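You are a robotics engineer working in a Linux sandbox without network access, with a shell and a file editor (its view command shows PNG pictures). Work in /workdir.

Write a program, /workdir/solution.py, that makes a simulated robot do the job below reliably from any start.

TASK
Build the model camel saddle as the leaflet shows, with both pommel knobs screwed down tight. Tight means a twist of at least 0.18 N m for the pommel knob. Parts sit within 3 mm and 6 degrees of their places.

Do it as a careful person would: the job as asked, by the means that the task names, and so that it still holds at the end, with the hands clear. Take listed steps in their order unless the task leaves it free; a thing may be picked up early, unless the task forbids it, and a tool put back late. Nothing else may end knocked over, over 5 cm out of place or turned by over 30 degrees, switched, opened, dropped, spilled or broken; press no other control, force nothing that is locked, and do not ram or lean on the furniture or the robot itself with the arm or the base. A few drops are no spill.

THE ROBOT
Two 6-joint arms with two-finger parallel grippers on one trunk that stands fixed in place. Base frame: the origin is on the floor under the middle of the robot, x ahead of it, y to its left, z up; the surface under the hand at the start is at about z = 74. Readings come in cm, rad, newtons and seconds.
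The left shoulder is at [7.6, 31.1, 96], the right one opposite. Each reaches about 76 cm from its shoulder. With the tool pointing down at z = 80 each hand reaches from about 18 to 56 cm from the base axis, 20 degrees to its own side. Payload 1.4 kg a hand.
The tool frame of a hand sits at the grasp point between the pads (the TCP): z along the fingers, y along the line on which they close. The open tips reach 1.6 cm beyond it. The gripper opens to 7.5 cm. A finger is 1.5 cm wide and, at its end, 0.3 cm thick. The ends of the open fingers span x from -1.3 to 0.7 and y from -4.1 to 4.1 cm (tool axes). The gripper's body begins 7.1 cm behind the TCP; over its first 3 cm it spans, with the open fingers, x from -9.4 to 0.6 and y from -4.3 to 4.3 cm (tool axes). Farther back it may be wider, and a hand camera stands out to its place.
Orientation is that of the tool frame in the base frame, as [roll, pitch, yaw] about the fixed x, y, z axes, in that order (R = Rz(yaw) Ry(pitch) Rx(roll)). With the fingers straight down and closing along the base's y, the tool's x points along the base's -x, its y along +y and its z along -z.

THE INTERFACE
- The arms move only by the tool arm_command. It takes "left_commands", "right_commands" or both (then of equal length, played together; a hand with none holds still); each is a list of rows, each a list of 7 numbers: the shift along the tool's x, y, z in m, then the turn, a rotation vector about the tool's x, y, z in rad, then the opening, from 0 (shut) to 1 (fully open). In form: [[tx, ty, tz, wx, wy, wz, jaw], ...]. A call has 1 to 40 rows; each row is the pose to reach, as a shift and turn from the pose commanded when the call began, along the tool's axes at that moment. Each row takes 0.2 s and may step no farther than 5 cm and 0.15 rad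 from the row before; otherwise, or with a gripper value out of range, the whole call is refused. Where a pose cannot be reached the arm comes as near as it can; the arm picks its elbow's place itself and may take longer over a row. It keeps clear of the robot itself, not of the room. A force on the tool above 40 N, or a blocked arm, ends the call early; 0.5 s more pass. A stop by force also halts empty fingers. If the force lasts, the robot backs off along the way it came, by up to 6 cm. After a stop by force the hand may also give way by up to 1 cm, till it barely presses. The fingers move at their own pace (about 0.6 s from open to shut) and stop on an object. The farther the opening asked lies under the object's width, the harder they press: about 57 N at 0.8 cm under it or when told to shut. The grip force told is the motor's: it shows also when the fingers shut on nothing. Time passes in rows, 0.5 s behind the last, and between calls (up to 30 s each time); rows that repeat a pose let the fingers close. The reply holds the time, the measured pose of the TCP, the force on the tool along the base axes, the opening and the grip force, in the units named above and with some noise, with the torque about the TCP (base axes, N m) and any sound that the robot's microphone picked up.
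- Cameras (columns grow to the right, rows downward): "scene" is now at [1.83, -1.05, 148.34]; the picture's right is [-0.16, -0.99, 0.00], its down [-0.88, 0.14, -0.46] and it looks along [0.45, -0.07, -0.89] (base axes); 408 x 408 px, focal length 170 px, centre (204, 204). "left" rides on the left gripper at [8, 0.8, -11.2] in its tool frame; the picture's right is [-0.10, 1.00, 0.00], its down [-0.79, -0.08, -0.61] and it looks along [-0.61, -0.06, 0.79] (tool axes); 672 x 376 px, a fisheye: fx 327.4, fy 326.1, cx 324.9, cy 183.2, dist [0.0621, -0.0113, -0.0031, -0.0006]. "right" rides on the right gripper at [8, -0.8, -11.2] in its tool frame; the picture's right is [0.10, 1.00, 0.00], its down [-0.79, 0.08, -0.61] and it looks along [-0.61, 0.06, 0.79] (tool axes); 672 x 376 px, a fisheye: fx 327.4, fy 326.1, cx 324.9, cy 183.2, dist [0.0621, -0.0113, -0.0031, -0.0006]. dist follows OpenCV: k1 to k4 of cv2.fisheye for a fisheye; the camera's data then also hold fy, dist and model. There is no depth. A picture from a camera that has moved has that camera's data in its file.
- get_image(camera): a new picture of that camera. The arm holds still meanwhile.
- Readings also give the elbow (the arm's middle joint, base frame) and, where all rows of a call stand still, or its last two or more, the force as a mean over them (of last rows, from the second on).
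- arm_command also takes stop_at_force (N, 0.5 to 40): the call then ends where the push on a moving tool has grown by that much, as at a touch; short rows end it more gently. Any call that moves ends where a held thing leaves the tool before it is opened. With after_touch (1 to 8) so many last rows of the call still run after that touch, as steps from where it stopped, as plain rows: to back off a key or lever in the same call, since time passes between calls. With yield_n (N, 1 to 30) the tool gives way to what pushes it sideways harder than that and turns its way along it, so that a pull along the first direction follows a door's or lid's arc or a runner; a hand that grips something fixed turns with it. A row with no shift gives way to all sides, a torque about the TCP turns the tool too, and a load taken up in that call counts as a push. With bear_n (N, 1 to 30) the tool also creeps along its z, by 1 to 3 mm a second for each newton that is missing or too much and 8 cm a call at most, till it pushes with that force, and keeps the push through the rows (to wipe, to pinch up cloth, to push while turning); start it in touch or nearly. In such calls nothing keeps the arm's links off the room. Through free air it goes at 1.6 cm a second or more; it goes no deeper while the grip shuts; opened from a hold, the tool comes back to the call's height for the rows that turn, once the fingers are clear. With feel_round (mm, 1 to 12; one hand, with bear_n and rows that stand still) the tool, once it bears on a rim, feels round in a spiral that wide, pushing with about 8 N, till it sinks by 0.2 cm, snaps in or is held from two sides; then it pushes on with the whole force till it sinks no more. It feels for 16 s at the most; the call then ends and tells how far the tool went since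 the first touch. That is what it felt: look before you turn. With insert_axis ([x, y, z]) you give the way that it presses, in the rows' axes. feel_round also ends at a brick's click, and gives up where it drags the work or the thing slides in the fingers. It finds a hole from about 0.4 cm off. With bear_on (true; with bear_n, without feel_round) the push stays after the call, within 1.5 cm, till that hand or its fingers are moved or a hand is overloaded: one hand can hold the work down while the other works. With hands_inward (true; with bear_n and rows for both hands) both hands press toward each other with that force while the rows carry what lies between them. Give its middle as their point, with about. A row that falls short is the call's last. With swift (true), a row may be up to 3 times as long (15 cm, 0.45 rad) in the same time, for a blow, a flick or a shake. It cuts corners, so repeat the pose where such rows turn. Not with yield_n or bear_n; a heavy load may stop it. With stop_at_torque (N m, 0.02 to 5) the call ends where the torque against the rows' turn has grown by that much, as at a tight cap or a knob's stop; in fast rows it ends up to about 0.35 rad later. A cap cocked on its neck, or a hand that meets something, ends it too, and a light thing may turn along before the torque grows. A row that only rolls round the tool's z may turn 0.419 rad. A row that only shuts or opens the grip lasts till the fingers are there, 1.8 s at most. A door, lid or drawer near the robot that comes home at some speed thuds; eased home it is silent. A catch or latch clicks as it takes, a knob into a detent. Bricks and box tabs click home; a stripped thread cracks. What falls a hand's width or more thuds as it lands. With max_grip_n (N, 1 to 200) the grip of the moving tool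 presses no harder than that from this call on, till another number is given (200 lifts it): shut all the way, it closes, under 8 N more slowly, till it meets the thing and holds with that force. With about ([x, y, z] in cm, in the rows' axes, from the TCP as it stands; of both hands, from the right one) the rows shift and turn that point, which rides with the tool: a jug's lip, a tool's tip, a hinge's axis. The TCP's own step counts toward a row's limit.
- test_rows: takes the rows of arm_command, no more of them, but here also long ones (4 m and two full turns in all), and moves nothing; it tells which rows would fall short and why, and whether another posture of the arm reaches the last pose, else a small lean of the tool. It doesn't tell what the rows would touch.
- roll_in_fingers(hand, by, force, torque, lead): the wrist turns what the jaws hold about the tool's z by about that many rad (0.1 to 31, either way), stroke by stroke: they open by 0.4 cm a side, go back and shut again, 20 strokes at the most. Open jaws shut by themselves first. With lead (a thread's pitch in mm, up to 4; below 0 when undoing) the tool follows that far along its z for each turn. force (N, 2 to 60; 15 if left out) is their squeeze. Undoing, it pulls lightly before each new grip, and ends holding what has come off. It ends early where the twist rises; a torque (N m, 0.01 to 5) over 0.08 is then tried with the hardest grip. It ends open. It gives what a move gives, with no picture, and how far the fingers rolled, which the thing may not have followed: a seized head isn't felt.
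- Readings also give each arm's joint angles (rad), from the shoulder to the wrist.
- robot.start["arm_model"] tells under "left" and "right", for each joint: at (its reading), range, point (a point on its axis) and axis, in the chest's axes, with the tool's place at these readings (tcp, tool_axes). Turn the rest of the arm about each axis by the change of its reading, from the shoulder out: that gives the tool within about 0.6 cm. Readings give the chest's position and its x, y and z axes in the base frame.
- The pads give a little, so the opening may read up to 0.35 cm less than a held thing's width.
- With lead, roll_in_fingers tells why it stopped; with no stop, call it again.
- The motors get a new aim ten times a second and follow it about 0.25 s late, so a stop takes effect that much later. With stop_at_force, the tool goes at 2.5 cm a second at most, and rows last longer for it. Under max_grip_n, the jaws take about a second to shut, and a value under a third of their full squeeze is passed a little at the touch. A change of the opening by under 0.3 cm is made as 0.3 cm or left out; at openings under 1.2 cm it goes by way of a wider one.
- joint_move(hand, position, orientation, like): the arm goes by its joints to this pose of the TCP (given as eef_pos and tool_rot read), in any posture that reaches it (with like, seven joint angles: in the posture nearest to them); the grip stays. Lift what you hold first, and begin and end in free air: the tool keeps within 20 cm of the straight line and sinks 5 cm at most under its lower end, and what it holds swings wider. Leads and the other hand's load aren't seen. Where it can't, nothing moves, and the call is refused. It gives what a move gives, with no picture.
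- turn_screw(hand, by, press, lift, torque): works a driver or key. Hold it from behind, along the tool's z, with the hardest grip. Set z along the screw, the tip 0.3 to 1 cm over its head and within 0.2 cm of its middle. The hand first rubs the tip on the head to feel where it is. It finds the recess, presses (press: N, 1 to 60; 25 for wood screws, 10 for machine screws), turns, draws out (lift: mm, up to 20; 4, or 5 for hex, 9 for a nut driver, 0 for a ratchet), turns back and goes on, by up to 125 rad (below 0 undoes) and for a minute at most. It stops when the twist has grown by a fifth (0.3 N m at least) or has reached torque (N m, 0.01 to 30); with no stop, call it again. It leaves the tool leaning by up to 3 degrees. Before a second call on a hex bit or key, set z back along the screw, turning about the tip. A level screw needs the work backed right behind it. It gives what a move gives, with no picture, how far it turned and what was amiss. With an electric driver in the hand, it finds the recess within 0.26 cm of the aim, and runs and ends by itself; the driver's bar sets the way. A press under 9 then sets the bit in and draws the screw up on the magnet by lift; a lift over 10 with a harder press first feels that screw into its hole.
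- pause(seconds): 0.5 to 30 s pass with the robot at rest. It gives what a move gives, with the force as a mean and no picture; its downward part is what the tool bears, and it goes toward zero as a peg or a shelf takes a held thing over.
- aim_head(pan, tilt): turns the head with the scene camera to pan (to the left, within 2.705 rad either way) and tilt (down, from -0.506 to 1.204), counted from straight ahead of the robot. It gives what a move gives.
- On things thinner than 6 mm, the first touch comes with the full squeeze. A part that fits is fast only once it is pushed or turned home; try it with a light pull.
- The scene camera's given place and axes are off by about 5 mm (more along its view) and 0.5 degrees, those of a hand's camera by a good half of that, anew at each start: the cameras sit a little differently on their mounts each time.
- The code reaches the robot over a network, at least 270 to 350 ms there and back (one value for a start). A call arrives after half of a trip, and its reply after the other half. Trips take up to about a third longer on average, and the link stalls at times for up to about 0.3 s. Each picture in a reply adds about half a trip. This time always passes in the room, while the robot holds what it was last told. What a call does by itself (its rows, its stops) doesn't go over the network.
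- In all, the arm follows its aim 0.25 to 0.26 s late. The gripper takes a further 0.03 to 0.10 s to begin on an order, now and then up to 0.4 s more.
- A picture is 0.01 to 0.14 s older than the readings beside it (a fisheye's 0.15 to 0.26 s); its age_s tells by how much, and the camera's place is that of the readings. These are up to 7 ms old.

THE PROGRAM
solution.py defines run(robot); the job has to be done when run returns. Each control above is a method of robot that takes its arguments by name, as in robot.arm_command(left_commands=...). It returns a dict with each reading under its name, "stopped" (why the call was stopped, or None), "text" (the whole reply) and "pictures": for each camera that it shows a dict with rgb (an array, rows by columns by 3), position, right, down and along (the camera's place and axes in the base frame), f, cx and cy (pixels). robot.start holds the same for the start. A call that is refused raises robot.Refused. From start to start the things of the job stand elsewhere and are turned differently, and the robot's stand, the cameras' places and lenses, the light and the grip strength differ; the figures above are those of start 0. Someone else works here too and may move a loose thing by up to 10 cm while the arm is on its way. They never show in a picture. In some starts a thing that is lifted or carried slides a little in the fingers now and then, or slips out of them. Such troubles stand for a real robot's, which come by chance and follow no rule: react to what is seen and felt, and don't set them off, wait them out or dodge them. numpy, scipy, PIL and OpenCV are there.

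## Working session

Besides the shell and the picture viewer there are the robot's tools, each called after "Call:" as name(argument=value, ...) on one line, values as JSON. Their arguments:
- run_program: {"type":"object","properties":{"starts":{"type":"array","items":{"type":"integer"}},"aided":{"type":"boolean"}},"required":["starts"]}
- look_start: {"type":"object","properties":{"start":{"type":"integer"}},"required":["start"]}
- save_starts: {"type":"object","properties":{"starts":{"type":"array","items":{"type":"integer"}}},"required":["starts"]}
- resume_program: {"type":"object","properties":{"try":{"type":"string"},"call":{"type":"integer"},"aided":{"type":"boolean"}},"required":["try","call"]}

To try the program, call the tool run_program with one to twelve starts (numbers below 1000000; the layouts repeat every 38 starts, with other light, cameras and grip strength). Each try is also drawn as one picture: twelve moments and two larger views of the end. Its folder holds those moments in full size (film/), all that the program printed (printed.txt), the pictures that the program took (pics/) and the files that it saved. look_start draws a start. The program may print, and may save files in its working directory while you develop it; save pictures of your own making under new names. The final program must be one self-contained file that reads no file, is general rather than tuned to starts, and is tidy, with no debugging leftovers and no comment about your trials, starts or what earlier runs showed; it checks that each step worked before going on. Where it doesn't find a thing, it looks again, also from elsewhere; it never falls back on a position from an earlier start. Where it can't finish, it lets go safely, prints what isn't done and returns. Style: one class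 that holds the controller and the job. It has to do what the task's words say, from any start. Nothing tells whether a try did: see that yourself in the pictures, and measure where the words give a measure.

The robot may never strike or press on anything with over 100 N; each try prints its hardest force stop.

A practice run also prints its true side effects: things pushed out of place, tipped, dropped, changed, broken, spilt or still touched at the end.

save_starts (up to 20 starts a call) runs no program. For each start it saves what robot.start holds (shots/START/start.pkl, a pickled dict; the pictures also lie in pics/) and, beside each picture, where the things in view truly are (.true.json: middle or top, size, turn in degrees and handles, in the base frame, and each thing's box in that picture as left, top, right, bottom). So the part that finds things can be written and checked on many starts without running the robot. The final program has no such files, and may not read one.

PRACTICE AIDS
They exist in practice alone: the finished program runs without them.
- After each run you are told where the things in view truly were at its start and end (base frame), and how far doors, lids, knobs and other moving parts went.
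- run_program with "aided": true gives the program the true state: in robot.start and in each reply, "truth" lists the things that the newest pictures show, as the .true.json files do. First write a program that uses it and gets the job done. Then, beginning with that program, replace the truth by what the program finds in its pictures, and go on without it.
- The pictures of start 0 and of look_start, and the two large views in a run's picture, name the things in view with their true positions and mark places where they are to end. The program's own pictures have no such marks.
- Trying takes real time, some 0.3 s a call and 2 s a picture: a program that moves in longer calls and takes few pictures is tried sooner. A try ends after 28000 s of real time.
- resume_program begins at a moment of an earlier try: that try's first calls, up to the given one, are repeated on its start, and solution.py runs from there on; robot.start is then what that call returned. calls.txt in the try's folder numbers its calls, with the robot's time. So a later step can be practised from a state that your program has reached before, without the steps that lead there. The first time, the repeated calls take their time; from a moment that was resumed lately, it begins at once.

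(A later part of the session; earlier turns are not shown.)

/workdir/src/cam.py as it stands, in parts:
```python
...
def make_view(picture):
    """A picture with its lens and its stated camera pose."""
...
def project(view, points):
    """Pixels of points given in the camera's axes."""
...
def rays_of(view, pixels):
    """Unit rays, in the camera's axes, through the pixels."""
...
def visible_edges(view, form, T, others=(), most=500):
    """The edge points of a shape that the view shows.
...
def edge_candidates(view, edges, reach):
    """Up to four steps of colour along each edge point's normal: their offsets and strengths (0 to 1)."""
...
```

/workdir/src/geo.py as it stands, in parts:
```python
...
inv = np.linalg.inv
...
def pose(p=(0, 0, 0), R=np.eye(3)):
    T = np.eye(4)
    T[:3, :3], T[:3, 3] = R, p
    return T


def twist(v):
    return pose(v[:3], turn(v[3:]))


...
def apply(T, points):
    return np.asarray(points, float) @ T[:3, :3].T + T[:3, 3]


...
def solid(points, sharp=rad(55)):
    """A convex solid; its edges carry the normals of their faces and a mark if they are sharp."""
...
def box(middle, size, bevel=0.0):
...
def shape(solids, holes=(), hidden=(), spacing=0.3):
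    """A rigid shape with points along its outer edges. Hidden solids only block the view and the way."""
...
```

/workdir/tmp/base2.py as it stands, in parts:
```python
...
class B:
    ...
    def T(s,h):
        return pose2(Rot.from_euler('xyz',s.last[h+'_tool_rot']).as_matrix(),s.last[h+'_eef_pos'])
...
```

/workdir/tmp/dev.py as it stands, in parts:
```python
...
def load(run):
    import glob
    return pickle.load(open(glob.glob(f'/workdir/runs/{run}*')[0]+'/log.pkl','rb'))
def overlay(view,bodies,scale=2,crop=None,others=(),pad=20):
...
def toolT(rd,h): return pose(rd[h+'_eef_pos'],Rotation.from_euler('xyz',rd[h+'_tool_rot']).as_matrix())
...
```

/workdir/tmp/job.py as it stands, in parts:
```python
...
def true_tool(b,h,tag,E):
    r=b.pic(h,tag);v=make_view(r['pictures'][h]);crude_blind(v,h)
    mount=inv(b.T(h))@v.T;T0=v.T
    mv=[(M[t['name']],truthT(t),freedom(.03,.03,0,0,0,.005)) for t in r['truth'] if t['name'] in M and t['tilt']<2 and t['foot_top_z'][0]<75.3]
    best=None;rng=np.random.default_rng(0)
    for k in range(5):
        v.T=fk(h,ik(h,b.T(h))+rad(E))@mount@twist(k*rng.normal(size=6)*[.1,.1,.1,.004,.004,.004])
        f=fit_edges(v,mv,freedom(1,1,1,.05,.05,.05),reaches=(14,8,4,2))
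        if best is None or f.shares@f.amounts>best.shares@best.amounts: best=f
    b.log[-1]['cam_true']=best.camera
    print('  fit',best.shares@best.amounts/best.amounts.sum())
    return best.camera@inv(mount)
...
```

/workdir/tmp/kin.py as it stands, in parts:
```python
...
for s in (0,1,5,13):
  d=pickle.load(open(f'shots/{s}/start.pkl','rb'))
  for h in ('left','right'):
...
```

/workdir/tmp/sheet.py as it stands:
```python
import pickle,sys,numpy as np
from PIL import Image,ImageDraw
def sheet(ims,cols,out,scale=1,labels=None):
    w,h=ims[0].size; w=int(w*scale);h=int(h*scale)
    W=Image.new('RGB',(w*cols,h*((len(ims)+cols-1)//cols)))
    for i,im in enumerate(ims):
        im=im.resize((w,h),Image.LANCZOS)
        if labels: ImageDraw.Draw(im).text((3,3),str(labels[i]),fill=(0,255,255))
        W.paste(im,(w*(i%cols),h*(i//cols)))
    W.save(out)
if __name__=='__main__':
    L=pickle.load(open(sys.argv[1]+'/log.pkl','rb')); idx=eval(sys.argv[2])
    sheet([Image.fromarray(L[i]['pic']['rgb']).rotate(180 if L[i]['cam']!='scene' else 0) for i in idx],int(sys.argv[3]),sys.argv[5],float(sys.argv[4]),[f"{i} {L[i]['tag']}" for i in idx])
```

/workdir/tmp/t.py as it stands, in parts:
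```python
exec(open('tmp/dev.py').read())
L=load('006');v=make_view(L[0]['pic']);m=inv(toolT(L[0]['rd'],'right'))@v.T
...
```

View /workdir/tmp/a.png

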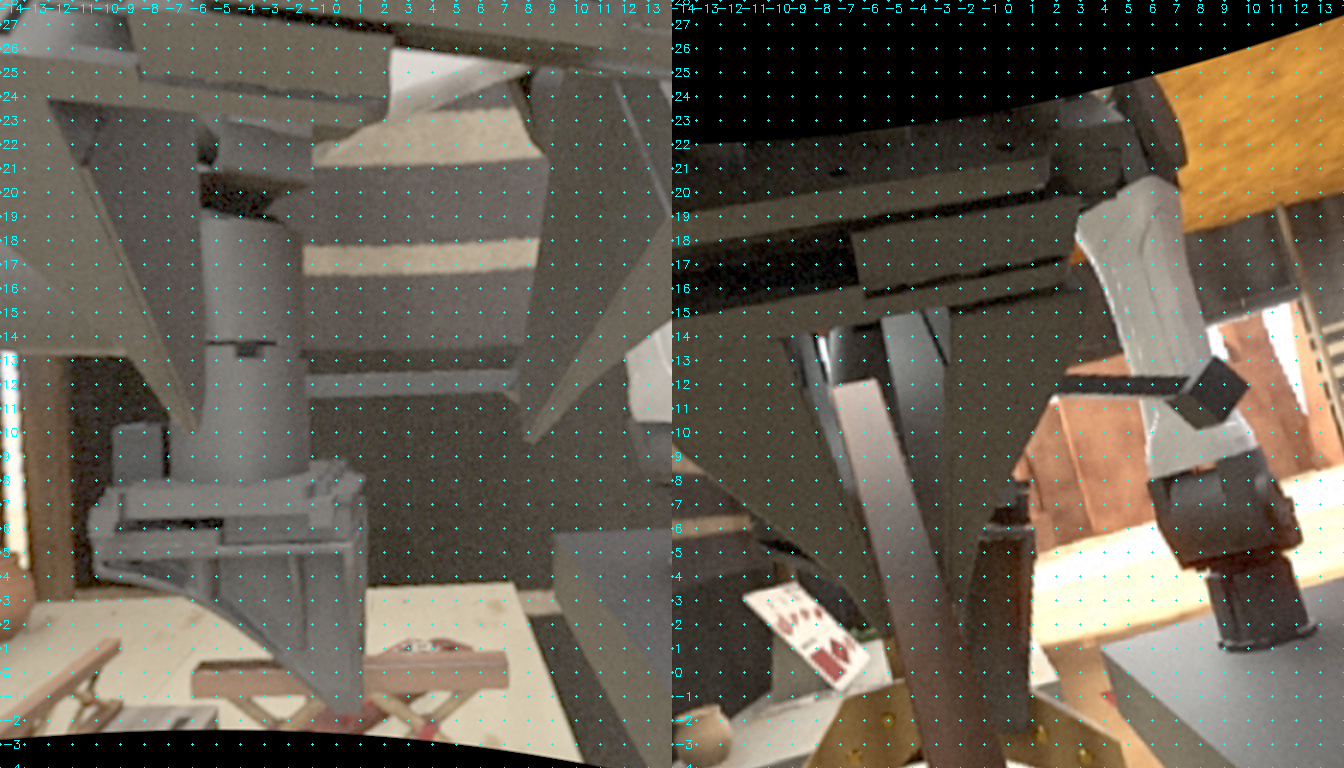

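```bash
cd /workdir; cat > tmp/fing.py <<'E'
exec(open('tmp/dev.py').read())
from scipy.spatial import cKDTree
def finger(p):
    def lv(z,f,b,t): return [(x,y,z) for x in(f,b) for y in(0,t)]
    a=lv(p['z0'],p['f0'],p['b0'],p['t0']);b=lv(p['z1'],p['f1'],p['b1'],p['t1']);c=lv(p['z2'],p['f2'],p['b2'],p['t2'])
    return shape([solid(a+b,np.pi),solid(b+c,np.pi)],hidden=[box([-4.4,1.25,-6.3],[10,2.6,2.4])],spacing=.15)
p=dict(z0=1.55,f0=.55,b0=-.7,t0=.25,z1=-1.2,f1=.5,b1=-2.6,t1=.78,z2=-5,f2=.35,b2=-5.2,t2=2.55)
pics=[]
L=load('006')
for i in range(8): pics.append((('0',L[i]['cam']),L[i]['pic'],L[i]['rd'],3))
for s in range(1,38):
    d=pickle.load(open(f'shots/{s}/start.pkl','rb'))
    for h in('left','right'): pics.append(((s,h),d['pictures'][h],d,1))
keys=list(dict.fromkeys(k for k,*_ in pics));off={k:np.zeros(6) for k in keys};V=[]
for k,pic,rd,w in pics:
    v=make_view(pic);v.T=inv(toolT(rd,k[1]))@v.T;V.append((v,v.T.copy()))
names=[n for n in p if n not in('z2',)]
for reach in(14,14,10,8,6,4,3,3,2,2,2):
    F=finger(p);dP={}
    for n in names:
        m=finger({**p,n:p[n]+.002});G=lambda m:np.c_[m.P,.3*(m.N1+m.N2)]
        d,j=cKDTree(G(m)).query(G(F));g=(m.P[j]-F.P)/.002;g[d>.01]=0;dP[n]=g
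    nv=6*len(keys)+len(names);H=np.zeros((nv,nv));g=np.zeros(nv);sh=[]
    for (k,pic,rd,ww),(v,T0) in zip(pics,V):
        v.T=T0@twist(off[k]);a=b=0
        B=[(F,pose([0,s*rd[k[1]+'_width']/2,0],np.diag([1,s,1]))) for s in(-1,1)]
        for bi in(0,1):
            e=visible_edges(v,F,B[bi][1],[B[1-bi],(F,B[bi][1]@pose([0,0,-100]))]);miss,st=edge_candidates(v,e,reach);w=max(reach*.3,.7)
            e.weight*=e.sign*(e.P[:,2]>-4.3)
            tc=inv(v.T)@B[bi][1];X=apply(tc,e.P)
            sl=np.stack([((project(v,X+d)-e.pixels)*e.normal).sum(1) for d in .01*np.eye(3)],1)*100
            be=st*np.exp(-.5*(miss/w)**2);W=be/(be.sum(1,keepdims=True)+.15)*e.weight[:,None]/w**2*ww
            J=np.zeros((len(X),nv));o=6*keys.index(k);J[:,o:o+6]=-np.c_[sl,np.cross(X,sl)]
            for ni,n in enumerate(names): J[:,6*len(keys)+ni]=((sl@tc[:3,:3])*dP[n][e.index]).sum(1)
            H+=J.T@(J*W.sum(1,keepdims=True));g+=J.T@(W*miss).sum(1);a+=e.weight@(st*np.exp(-.5*miss**2)).max(1);b+=e.weight.sum()
        sh.append(a/b)
    sig=np.r_[np.tile([.17,.17,.2,.004,.004,.004],len(keys)),[.1]*len(names)]
    x=np.linalg.solve(H+np.diag(sig**-2),g-np.r_[np.concatenate([off[k] for k in keys]),np.zeros(len(names))]/sig**2)
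    for i,k in enumerate(keys): off[k]+=x[6*i:6*i+6]
    for i,n in enumerate(names): p[n]+=x[6*len(keys)+i]
print(np.array(sh));print({k:round(float(v),2) for k,v in p.items()})
O=np.array([off[k] for k in keys]);O[:,3:]=np.degrees(O[:,3:]);print(O[:2],O.mean(0),O.std(0),np.abs(O).max(0))
ims=[]
for i in(0,3,6,12):
    k,pic,rd,_=pics[i];v=V[i][0];ims.append(overlay(v,[(F,pose([0,s*rd[k[1]+'_width']/2,0],np.diag([1,s,1]))) for s in(-1,1)],scale=2,crop=(900,380)))
sheet(ims,2,'tmp/a.png')
# robot beam, from the scene picture
d=pickle.load(open('shots/0/start.pkl','rb'));v=make_view(d['pictures']['scene'])
for px in((62,269),(326,231),(341,304),(53,361),(204,313)):
    r=v.T[:3,:3]@rays_of(v,px);print([v.T[:3,3]+r*(z-v.T[2,3])/r[2] for z in(89.3,74)])
E
python3 tmp/fing.py
```

```text
[0.73 0.77 0.58 0.69 0.75 0.72 0.54 0.7  0.83 0.28 0.83 0.51 0.81 0.67 0.89 0.89 0.85 0.88 0.85 0.77 0.84 0.5  0.86 0.37 0.84 0.54 0.77 0.5  0.81 0.71 0.84 0.5  0.89 0.9  0.83 0.49 0.87 0.8  0.86
 0.62 0.87 0.73 0.88 0.6  0.86 0.8  0.86 0.55 0.85 0.5  0.85 0.69 0.75 0.81 0.87 0.51 0.89 0.78 0.85 0.46 0.89 0.55 0.88 0.55 0.88 0.91 0.83 0.67 0.84 0.81 0.87 0.75 0.74 0.5  0.88 0.73 0.89 0.55
 0.85 0.52 0.84 0.62]
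{'z0': 1.53, 'f0': 0.63, 'b0': -0.61, 't0': 0.26, 'z1': -1.39, 'f1': 0.82, 'b1': -2.71, 't1': 0.63, 'z2': -5.0, 'f2': 0.88, 'b2': -5.02, 't2': 2.07}
[[ 0.3  -0.04 -0.03  0.42 -0.21  0.12]
 [-0.21  0.18  0.32  0.46  0.87 -0.51]] [0.06 0.   0.01 0.   0.05 0.01] [0.16 0.19 0.34 0.18 0.16 0.24] [0.39 0.46 0.84 0.6  0.87 0.64]
[array([15.81, 43.68, 89.3 ]), array([19.43, 55.27, 74.  ])]
[array([ 13.97, -47.74,  89.3 ]), array([ 17.11, -59.84,  74.  ])]
[array([ -8.03, -41.1 ,  89.3 ]), array([-10.59, -51.47,  74.  ])]
[array([-7.82, 41.05, 89.3 ]), array([-10.32,  51.96,  74.  ])]
[array([-3.66, -0.15, 89.3 ]), array([-5.08,  0.08, 74.  ])]
```

View /workdir/tmp/a.png

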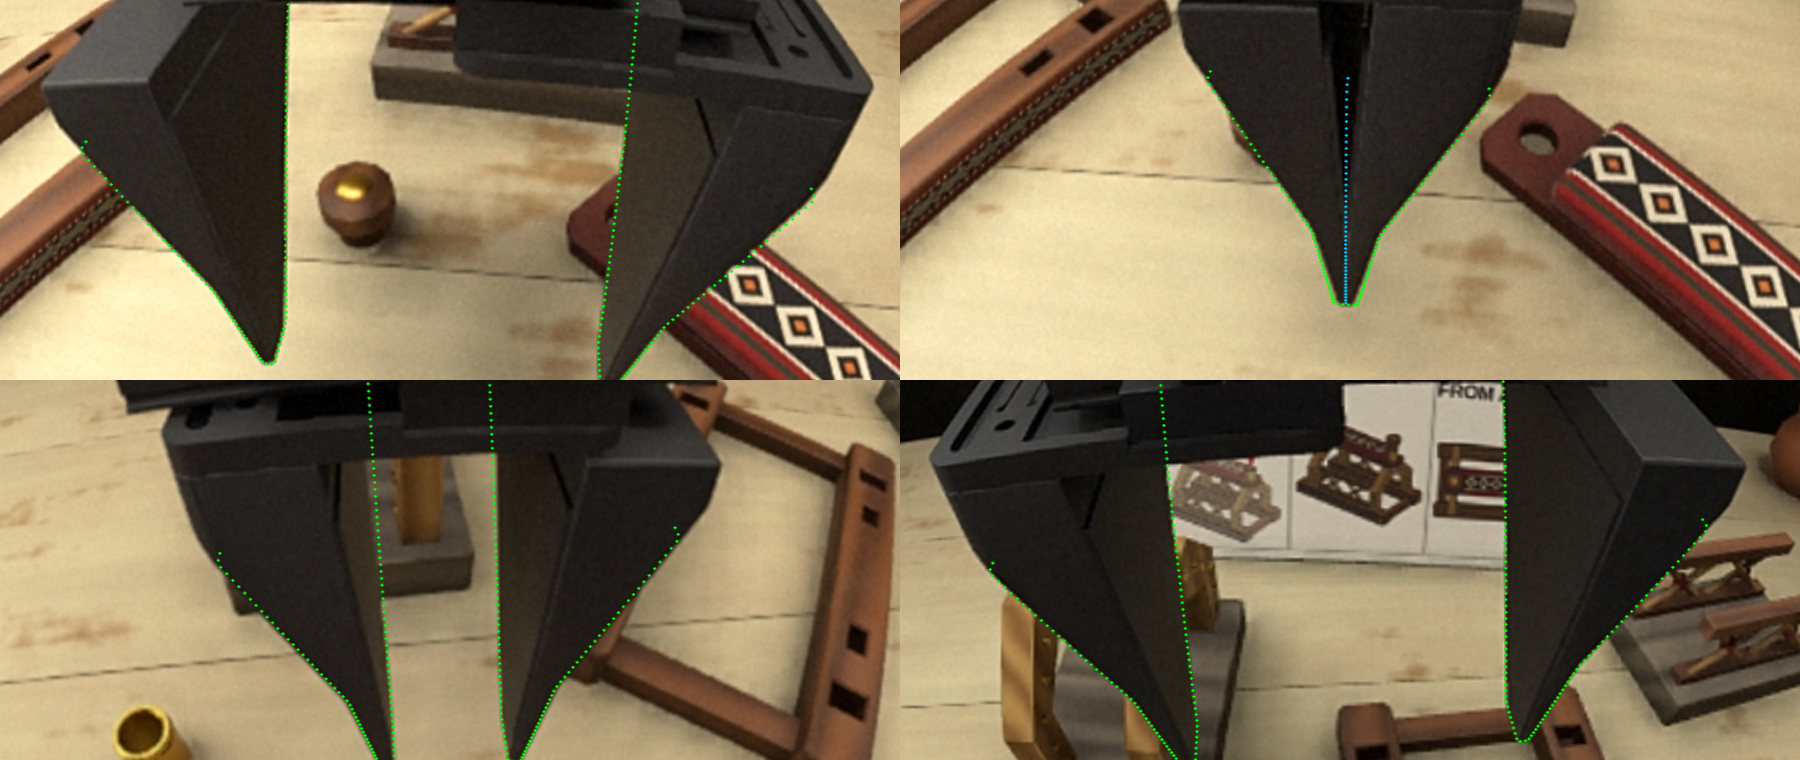

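```bash
cd /workdir && ls -la . src tmp runs && cat src/geo.py
```

```text
.:
total 64
drwxr-xr-x  8 agent agent  4096 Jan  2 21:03 .
drwxr-xr-x 22 root  root   4096 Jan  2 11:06 ..
drwxr-xr-x  2 agent agent  4096 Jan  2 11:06 pics
drwxr-xr-x  6 agent agent  4096 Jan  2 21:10 runs
drwxr-xr-x 40 agent agent  4096 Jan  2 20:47 shots
-rw-r--r--  1 agent agent 28581 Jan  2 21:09 solution.py
drwxr-xr-x  2 agent agent  4096 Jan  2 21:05 src
drwxr-xr-x  3 agent agent  4096 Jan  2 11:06 start0
drwxr-xr-x  2 agent agent  4096 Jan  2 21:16 tmp

runs:
total 24
drwxr-xr-x 6 agent agent 4096 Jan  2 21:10 .
drwxr-xr-x 8 agent agent 4096 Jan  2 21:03 ..
drwxr-xr-x 3 agent agent 4096 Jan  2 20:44 002_start1
drwxr-xr-x 4 agent agent 4096 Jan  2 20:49 004_start0
drwxr-xr-x 4 agent agent 4096 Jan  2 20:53 005_start0
drwxr-xr-x 4 agent agent 4096 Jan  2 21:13 006_start0

src:
total 32
drwxr-xr-x 2 agent agent 4096 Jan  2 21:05 .
drwxr-xr-x 8 agent agent 4096 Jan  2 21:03 ..
-rw-r--r-- 1 agent agent 5482 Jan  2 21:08 cam.py
-rw-r--r-- 1 agent agent 4999 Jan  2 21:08 fit.py
-rw-r--r-- 1 agent agent 6039 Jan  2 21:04 geo.py

tmp:
total 4948
drwxr-xr-x 2 agent agent    4096 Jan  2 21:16 .
drwxr-xr-x 8 agent agent    4096 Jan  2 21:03 ..
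-rw-r--r-- 1 agent agent 1464247 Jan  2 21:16 a.png
-rw-r--r-- 1 agent agent     590 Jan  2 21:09 aid.py
-rw-r--r-- 1 agent agent 3498905 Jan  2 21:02 b.png
-rw-r--r-- 1 agent agent    2663 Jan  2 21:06 ba.py
-rw-r--r-- 1 agent agent   11197 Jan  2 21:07 ba005.pkl
-rw-r--r-- 1 agent agent   11283 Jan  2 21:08 ba005b.pkl
-rw-r--r-- 1 agent agent    4005 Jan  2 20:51 base.py
-rw-r--r-- 1 agent agent    4002 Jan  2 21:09 base2.py
-rw-r--r-- 1 agent agent    4496 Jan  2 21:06 cams005.pkl
-rw-r--r-- 1 agent agent    3251 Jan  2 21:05 dev.py
-rw-r--r-- 1 agent agent    3162 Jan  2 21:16 fing.py
-rw-r--r-- 1 agent agent    3459 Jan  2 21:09 job.py
-rw-r--r-- 1 agent agent    1297 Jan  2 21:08 kfit.py
-rw-r--r-- 1 agent agent     825 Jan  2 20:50 kin.py
-rw-r--r-- 1 agent agent    2914 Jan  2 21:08 models0.py
-rw-r--r-- 1 agent agent    1096 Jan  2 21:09 params.py
-rw-r--r-- 1 agent agent     725 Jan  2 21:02 sheet.py
-rw-r--r-- 1 agent agent    1340 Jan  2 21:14 t.py
-rw-r--r-- 1 agent agent     967 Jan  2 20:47 tab.py
"""Builds the model camel saddle: lattices, arches, seat, collars and knobs on the frame.

Lengths are in cm, angles in rad, poses are 4 x 4 matrices in the base frame.
"""
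from types import SimpleNamespace as Record

import cv2
import numpy as np
from scipy.spatial import ConvexHull
from scipy.spatial.transform import Rotation

# ---------------------------------------------------------------- poses

UP = np.array([0.0, 0.0, 1.0])
DOWN = np.diag([-1.0, 1.0, -1.0])
inv = np.linalg.inv
norm = np.linalg.norm
rad = np.radians


def turn(vector):
    return cv2.Rodrigues(np.asarray(vector, float))[0]


def turn_vector(R):
    return Rotation.from_matrix(R).as_rotvec()


def rx(angle):
    return turn([angle, 0, 0])


def ry(angle):
    return turn([0, angle, 0])


def rz(angle):
    return turn([0, 0, angle])


def pose(p=(0, 0, 0), R=np.eye(3)):
    T = np.eye(4)
    T[:3, :3], T[:3, 3] = R, p
    return T


def twist(v):
    return pose(v[:3], turn(v[3:]))


def untwist(T):
    return np.r_[T[:3, 3], turn_vector(T[:3, :3])]


def apply(T, points):
    return np.asarray(points, float) @ T[:3, :3].T + T[:3, 3]


def raised(T, dz):
    return pose([0, 0, dz]) @ T


def heading(T):
    return np.arctan2(T[1, 0], T[0, 0])


def wrap(angle, period=2 * np.pi):
    return (angle + period / 2) % period - period / 2


def unit(v):
    return v / np.maximum(norm(v, axis=-1, keepdims=True), 1e-12)


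# ---------------------------------------------------------------- shapes


def solid(points, sharp=rad(55)):
    """A convex solid; its edges carry the normals of their faces and a mark if they are sharp."""
    points = np.asarray(points, float)
    hull = ConvexHull(points)
    normals = hull.equations[:, :3]
    edges = []
    for i, neighbours in enumerate(hull.neighbors):
        for k, j in enumerate(neighbours):
            if j > i and normals[i] @ normals[j] < 0.9999:
                a, b = points[np.delete(hull.simplices[i], k)]
                edges.append((a, b, normals[i], normals[j], int(normals[i] @ normals[j] < np.cos(sharp))))
    corners = points[hull.vertices]
    middle = (corners.min(0) + corners.max(0)) / 2
    return Record(planes=np.unique(hull.equations.round(5), axis=0), edges=edges, corners=corners,
                  middle=middle, radius=norm(corners - middle, axis=1).max())


def box(middle, size, bevel=0.0):
    signs = np.array([[x, y, z] for x in (-1, 1) for y in (-1, 1) for z in (-1, 1)])
    half = np.array(size) / 2
    if not bevel:
        return solid(middle + signs * half)
    steps = np.vstack([np.eye(3), unit(1 - np.eye(3))])
    return solid(np.vstack([middle + signs * (half - bevel + bevel * step) for step in steps]))


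def ring(radius, z, middle=(0, 0), sides=20):
    angles = np.arange(sides) * 2 * np.pi / sides
    return np.c_[middle[0] + radius * np.cos(angles), middle[1] + radius * np.sin(angles), np.full(sides, z)]


def lathe(profile, sharp=rad(55)):
    return solid(np.vstack([ring(radius, z) for radius, z in profile]), sharp)


def rod(a, b, radius):
    a, b = np.array(a, float), np.array(b, float)
    across = np.linalg.svd((b - a)[None])[2][1:]
    rim = ring(radius, 0, sides=8)[:, :2] @ across
    return solid(np.vstack([a + rim, b + rim]), np.pi)


def rim_of_hole(loop):
    """The edges round a dark opening in an upward face; the loop runs anticlockwise."""
    loop = np.asarray(loop, float)
    return [(a, b, UP, unit(np.cross(UP, b - a)), 2) for a, b in zip(loop, np.roll(loop, -1, 0))]


def rectangle(x, y, z, length, width):
    return [(x + i * length / 2, y + j * width / 2, z) for i, j in ((-1, -1), (1, -1), (1, 1), (-1, 1))]


def depth_in(piece, points):
    """How far the points lie inside the solid; outside it, minus their distance or less."""
    return -(points @ piece.planes[:, :3].T + piece.planes[:, 3]).max(-1)


def shape(solids, holes=(), hidden=(), spacing=0.3):
    """A rigid shape with points along its outer edges. Hidden solids only block the view and the way."""
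    rows = []
    for a, b, n1, n2, kind in [edge for piece in solids for edge in piece.edges] + list(holes):
        length = norm(b - a)
        count = max(1, int(round(length / spacing)))
        if length > 0.12:
            for t in (np.arange(count) + 0.5) / count:
                rows.append(np.r_[a + t * (b - a), (b - a) / length, n1, n2, kind, length / count])
    rows = np.array(rows)
    P, N1, N2 = rows[:, :3], rows[:, 6:9], rows[:, 9:12]
    keep = np.ones(len(rows), bool)
    for piece in solids:
        for n, m in ((N1, N2), (N2, N1)):
            inward = unit(m - n * (m * n).sum(1, keepdims=True))
            keep &= (depth_in(piece, P + 0.02 * n - 0.01 * inward) < 0.005) | (rows[:, 12] == 2)
    rows = rows[keep]
    corners = np.vstack([piece.corners for piece in solids])
    return Record(solids=list(solids) + list(hidden), P=rows[:, :3], along=rows[:, 3:6], N1=rows[:, 6:9],
                  N2=rows[:, 9:12], kind=rows[:, 12].astype(int), length=rows[:, 13],
                  corners=corners[ConvexHull(corners).vertices], radius=norm(corners, axis=1).max())


def first_hit(eye, points, bodies):
    """Where the rays from the eye first meet one of the (shape, pose) bodies; 1 is at the points."""
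    hit = np.full(len(points), np.inf)
    for form, T in bodies:
        back = inv(T)
        origin = apply(back, eye)
        rays = apply(back, points) - origin
        units = unit(rays)
        for piece in form.solids:
            to = piece.middle - origin
            near = np.flatnonzero(to @ to - np.maximum(units @ to, 0) ** 2 < piece.radius ** 2)
            if len(near):
                slope = rays[near] @ piece.planes[:, :3].T
                slope[np.abs(slope) < 1e-9] = 1e-9
                t = -(piece.planes[:, :3] @ origin + piece.planes[:, 3]) / slope
                enter = np.where(slope < 0, t, 0).max(1)
                leave = np.where(slope > 0, t, np.inf).min(1)
                hit[near] = np.minimum(hit[near], np.where(enter < leave, enter, np.inf))
    return hit
```

```bash
cd /workdir && cat src/cam.py src/fit.py
```

```text
# ---------------------------------------------------------------- pictures

GREY = np.float32([0.25, 0.3, 0.45])


def make_view(picture):
    """A picture with its lens and its stated camera pose."""
    axes = np.array([picture["right"], picture["down"], picture["along"]], float).T
    rgb = np.ascontiguousarray(picture["rgb"])
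    focal = np.array([picture["f"], picture.get("fy", picture["f"])], float)
    bend = np.array(picture["dist"], float) if picture.get("model") == "fisheye" else None
    return Record(rgb=rgb, colours=rgb.astype(np.float32), focal=focal, bend=bend,
                  centre=np.array([picture["cx"], picture["cy"]], float), size=np.array(rgb.shape[1::-1]),
                  T=pose(picture["position"], Rotation.from_matrix(axes).as_matrix()), blind=None)


def bent(angle, k):
    a2 = angle * angle
    return angle * (1 + a2 * (k[0] + a2 * (k[1] + a2 * (k[2] + a2 * k[3]))))


def project(view, points):
    """Pixels of points given in the camera's axes."""
    if view.bend is None:
        return points[..., :2] / np.maximum(points[..., 2:], 1e-3) * view.focal + view.centre
    r = np.maximum(norm(points[..., :2], axis=-1, keepdims=True), 1e-9)
    angle = np.minimum(np.arctan2(r, points[..., 2:]), 1.3)
    return points[..., :2] / r * bent(angle, view.bend) * view.focal + view.centre


def rays_of(view, pixels):
    """Unit rays, in the camera's axes, through the pixels."""
    xy = (np.asarray(pixels, float) - view.centre) / view.focal
    if view.bend is None:
        return unit(np.concatenate([xy, np.ones_like(xy[..., :1])], -1))
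    r = np.maximum(norm(xy, axis=-1, keepdims=True), 1e-9)
    table = np.linspace(0, 1.3, 400)
    angle = np.interp(r, bent(table, view.bend), table)
    return np.concatenate([xy / r * np.sin(angle), np.cos(angle)], -1)


def usable(view, pixels, border=3):
    inside = ((pixels > border) & (pixels < view.size - 1 - border)).all(-1)
    if view.blind is not None:
        at = np.clip(np.rint(pixels), 0, view.size - 1).astype(int)
        inside &= ~view.blind[at[..., 1], at[..., 0]]
    return inside


def lookup(image, pixels):
    pixels = pixels.astype(np.float32)
    flat = pixels.reshape(len(pixels), -1, 2)
    values = cv2.remap(image, flat, None, cv2.INTER_LINEAR, borderMode=cv2.BORDER_REPLICATE)
    return values.reshape(pixels.shape[:-1] + image.shape[2:])


def visible_edges(view, form, T, others=(), most=500):
    """The edge points of a shape that the view shows.

    `out` points away from the shape or its hole; `sign` is 1 where that side has to be the brighter one.
    """
    eye = view.T[:3, 3]
    to_eye = unit(apply(inv(T), eye) - form.P)
    f1, f2 = (form.N1 * to_eye).sum(1), (form.N2 * to_eye).sum(1)
    outline = (f1 > 0) != (f2 > 0)
    index = np.flatnonzero(outline | (form.kind > 0) & (f1 > 0.08) & (f2 > 0.08) | (form.kind == 2) & (f1 > 0.08))
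    to_camera = inv(view.T) @ T
    pixels = project(view, apply(to_camera, form.P[index]))
    index = index[usable(view, pixels)]
    index = index[np.linspace(0, len(index), min(len(index), 2 * most), endpoint=False).astype(int)]
    out = unit(np.cross(form.along[index], to_eye[index]))
    out *= np.sign((out * (form.N1[index] + form.N2[index])).sum(1, keepdims=True) + 1e-9)
    hole = form.kind[index] == 2
    out[hole] = -form.N2[index][hole]
    bodies = [(form, T), *others]
    lifted = form.P[index] + 0.03 * unit(form.N1[index] + form.N2[index]) + 0.03 * out * outline[index, None]
    hit = first_hit(eye, apply(T, lifted), bodies)
    seen = hit > 0.998
    index, out, hole, hit = index[seen], out[seen], hole[seen], hit[seen]
    sign = (hole | outline[index] & np.isinf(hit)).astype(float)
    P = form.P[index]
    pixels = project(view, apply(to_camera, P))
    step = (project(view, apply(to_camera, P + 0.01 * form.along[index])) - pixels) * 100
    normal = unit(step[:, ::-1] * [1, -1])
    side = ((project(view, apply(to_camera, P + 0.01 * out)) - pixels) * normal).sum(1, keepdims=True)
    weight = np.clip(norm(step, axis=1) * form.length[index] / 4, 0, 1)
    weight *= np.where(sign > 0, 1.0, np.where(outline[index], 0.7, 0.4))
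    return Record(index=index, P=P, pixels=pixels, normal=normal * np.sign(side + 1e-12), sign=sign, weight=weight)


def edge_candidates(view, edges, reach):
    """Up to four steps of colour along each edge point's normal: their offsets and strengths (0 to 1)."""
    offsets = np.arange(-reach - 1.5, reach + 2)
    across = edges.normal[:, None, None] * offsets[None, :, None, None]
    along = (edges.normal[:, ::-1] * [1, -1])[:, None, None] * np.array([-1.5, 0, 1.5])[None, None, :, None]
    profile = lookup(view.colours, edges.pixels[:, None, None] + across + along).mean(2)
    change = np.diff(profile, axis=1)
    steep = norm(change, axis=2)
    steep *= (edges.sign[:, None] == 0) | (change @ GREY > 0)
    contrast = norm(np.diff(np.log(profile + 25), axis=1), axis=2)[:, 1:-1] / np.sqrt(3)
    left, mid, right = steep[:, :-2], steep[:, 1:-1], steep[:, 2:]
    peak = np.where((mid >= left) & (mid > right), contrast, 0)
    place = offsets[1:-2] + 0.5 + 0.5 * (right - left) / np.maximum(2 * mid - left - right, 1e-6)
    best = np.argsort(-peak, axis=1)[:, :4]
    place, peak = np.take_along_axis(place, best, 1), np.take_along_axis(peak, best, 1)
    place[peak == 0] = 0
    peak *= usable(view, edges.pixels[:, None] + edges.normal[:, None] * place[..., None])
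    return place, peak ** 2 / (peak ** 2 + 0.07 ** 2)


def freedom(*sigmas):
    """Columns that span a body's possible shifts and turns, in its own axes, one sigma each."""
    return np.diag(sigmas)[:, np.array(sigmas) > 0]


def adjoint(T):
    """Carries a small shift and turn from the axes of T to the axes that T is given in."""
    R, p = T[:3, :3], T[:3, 3]
    return np.block([[R, np.cross(p, R.T).T], [np.zeros((3, 3)), R]])


def fit_edges(view, movers, camera=np.zeros((6, 0)), others=(), reaches=(8, 4, 2)):
    """Moves bodies and camera, each within its freedom, till the bodies' edges lie on those in the picture.

    A mover is (shape, pose, freedom). Returns the poses, the camera's pose, for each mover the share
    of its edges that was found and their amount, and the covariances of movers and camera.
    """
    spans = [mover[2] for mover in movers] + [camera]
    origins = [mover[1] for mover in movers] + [view.T]
    ends = np.cumsum([0] + [span.shape[1] for span in spans])
    cuts = [slice(a, b) for a, b in zip(ends, ends[1:])]
    state = np.zeros(ends[-1])
    view = Record(**vars(view))

    def placed():
        return [T @ twist(span @ state[cut]) for T, span, cut in zip(origins, spans, cuts)]

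    for reach in reaches:
        *poses, view.T = placed()
        bodies = [(mover[0], T) for mover, T in zip(movers, poses)]
        found = []
        for i, (form, T) in enumerate(bodies):
            edges = visible_edges(view, form, T, bodies[:i] + bodies[i + 1:] + list(others))
            found.append((edges, *edge_candidates(view, edges, reach)) if len(edges.P) else None)
        for width in np.geomspace(reach * 0.6, max(reach * 0.25, 0.7), 4):
            *poses, view.T = placed()
            H, g = np.eye(len(state)), -state
            shares, amounts = np.zeros(len(movers)), np.zeros(len(movers))
            for i, item in enumerate(found):
                if item is None:
                    continue
                edges, place, strength = item
                to_camera = inv(view.T) @ poses[i]
                X = apply(to_camera, edges.P)
                pixels = project(view, X)
                slope = np.stack([((project(view, X + d) - pixels) * edges.normal).sum(1)
                                  for d in 0.01 * np.eye(3)], 1) * 100
                miss = place - ((pixels - edges.pixels) * edges.normal).sum(1, keepdims=True)
                belief = strength * np.exp(-0.5 * (miss / width) ** 2)
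                weight = belief / (belief.sum(1, keepdims=True) + 0.15) * edges.weight[:, None] / (2 * width) ** 2
                own = slope @ to_camera[:3, :3]
                J = np.zeros((len(X), len(state)))
                J[:, cuts[i]] = np.c_[own, np.cross(edges.P, own)] @ spans[i]
                J[:, cuts[-1]] = -np.c_[slope, np.cross(X, slope)] @ camera
                H += J.T @ (J * weight.sum(1, keepdims=True))
                g = g + J.T @ (weight * miss).sum(1)
                amounts[i] = edges.weight.sum()
                shares[i] = edges.weight @ (strength * np.exp(-0.5 * miss ** 2)).max(1) / max(amounts[i], 1e-6)
            state += np.linalg.solve(H, g)
    *poses, eye = placed()
    spread = inv(H)
    return Record(poses=poses, camera=eye, shares=shares, amounts=amounts, cost=state @ state,
                  spreads=[span @ spread[cut, cut] @ span.T for span, cut in zip(spans, cuts)])


def scan_edges(view, form, T, shifts, blur, others=()):
    """For each shift of the shape, how well its outline runs along steps of brightness in the picture."""
    edges = visible_edges(view, form, T, others, most=110)
    if edges.weight.sum() < 1:
        return np.zeros(len(shifts))
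    grey = np.log(view.colours @ GREY + 25)
    slopes = np.dstack(np.gradient(cv2.GaussianBlur(grey, (0, 0), blur))[::-1]) * 2.5 * np.hypot(blur, 0.8)
    back = inv(view.T)
    pixels = project(view, apply(back @ T, edges.P) + (shifts @ back[:3, :3].T)[:, None])
    step = (lookup(slopes, pixels) * edges.normal).sum(-1)
    step = np.where(edges.sign > 0, step, 0.6 * np.abs(step))
    return np.where(usable(view, pixels), step / (np.abs(step) + 0.25), 0.15) @ edges.weight / edges.weight.sum()


def search_edges(view, form, T, span, turns=(0.0,), others=(), keep=3):
    """The likeliest poses within a level shift of `span` and the given turns about the upright."""
    per_pixel = norm(view.T[:3, 3] - T[:3, 3]) / view.focal[0]
    step = max(span / 12, 1.2 * per_pixel)
    line = np.arange(-int(span / step), int(span / step) + 1) * step
    shifts = np.array([[x, y, 0] for x in line for y in line])
    turned = [pose(T[:3, 3], rz(angle) @ T[:3, :3]) for angle in turns]
    scores = np.array([scan_edges(view, form, guess, shifts, 0.6 * step / per_pixel, others) for guess in turned])
    best = []
    for _ in range(keep):
        i, j = np.unravel_index(scores.argmax(), scores.shape)
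        best.append(pose(shifts[j]) @ turned[i])
        scores[max(i - 1, 0):i + 2, norm(shifts - shifts[j], axis=1) < 2.5 * step] = -np.inf
    return best
```

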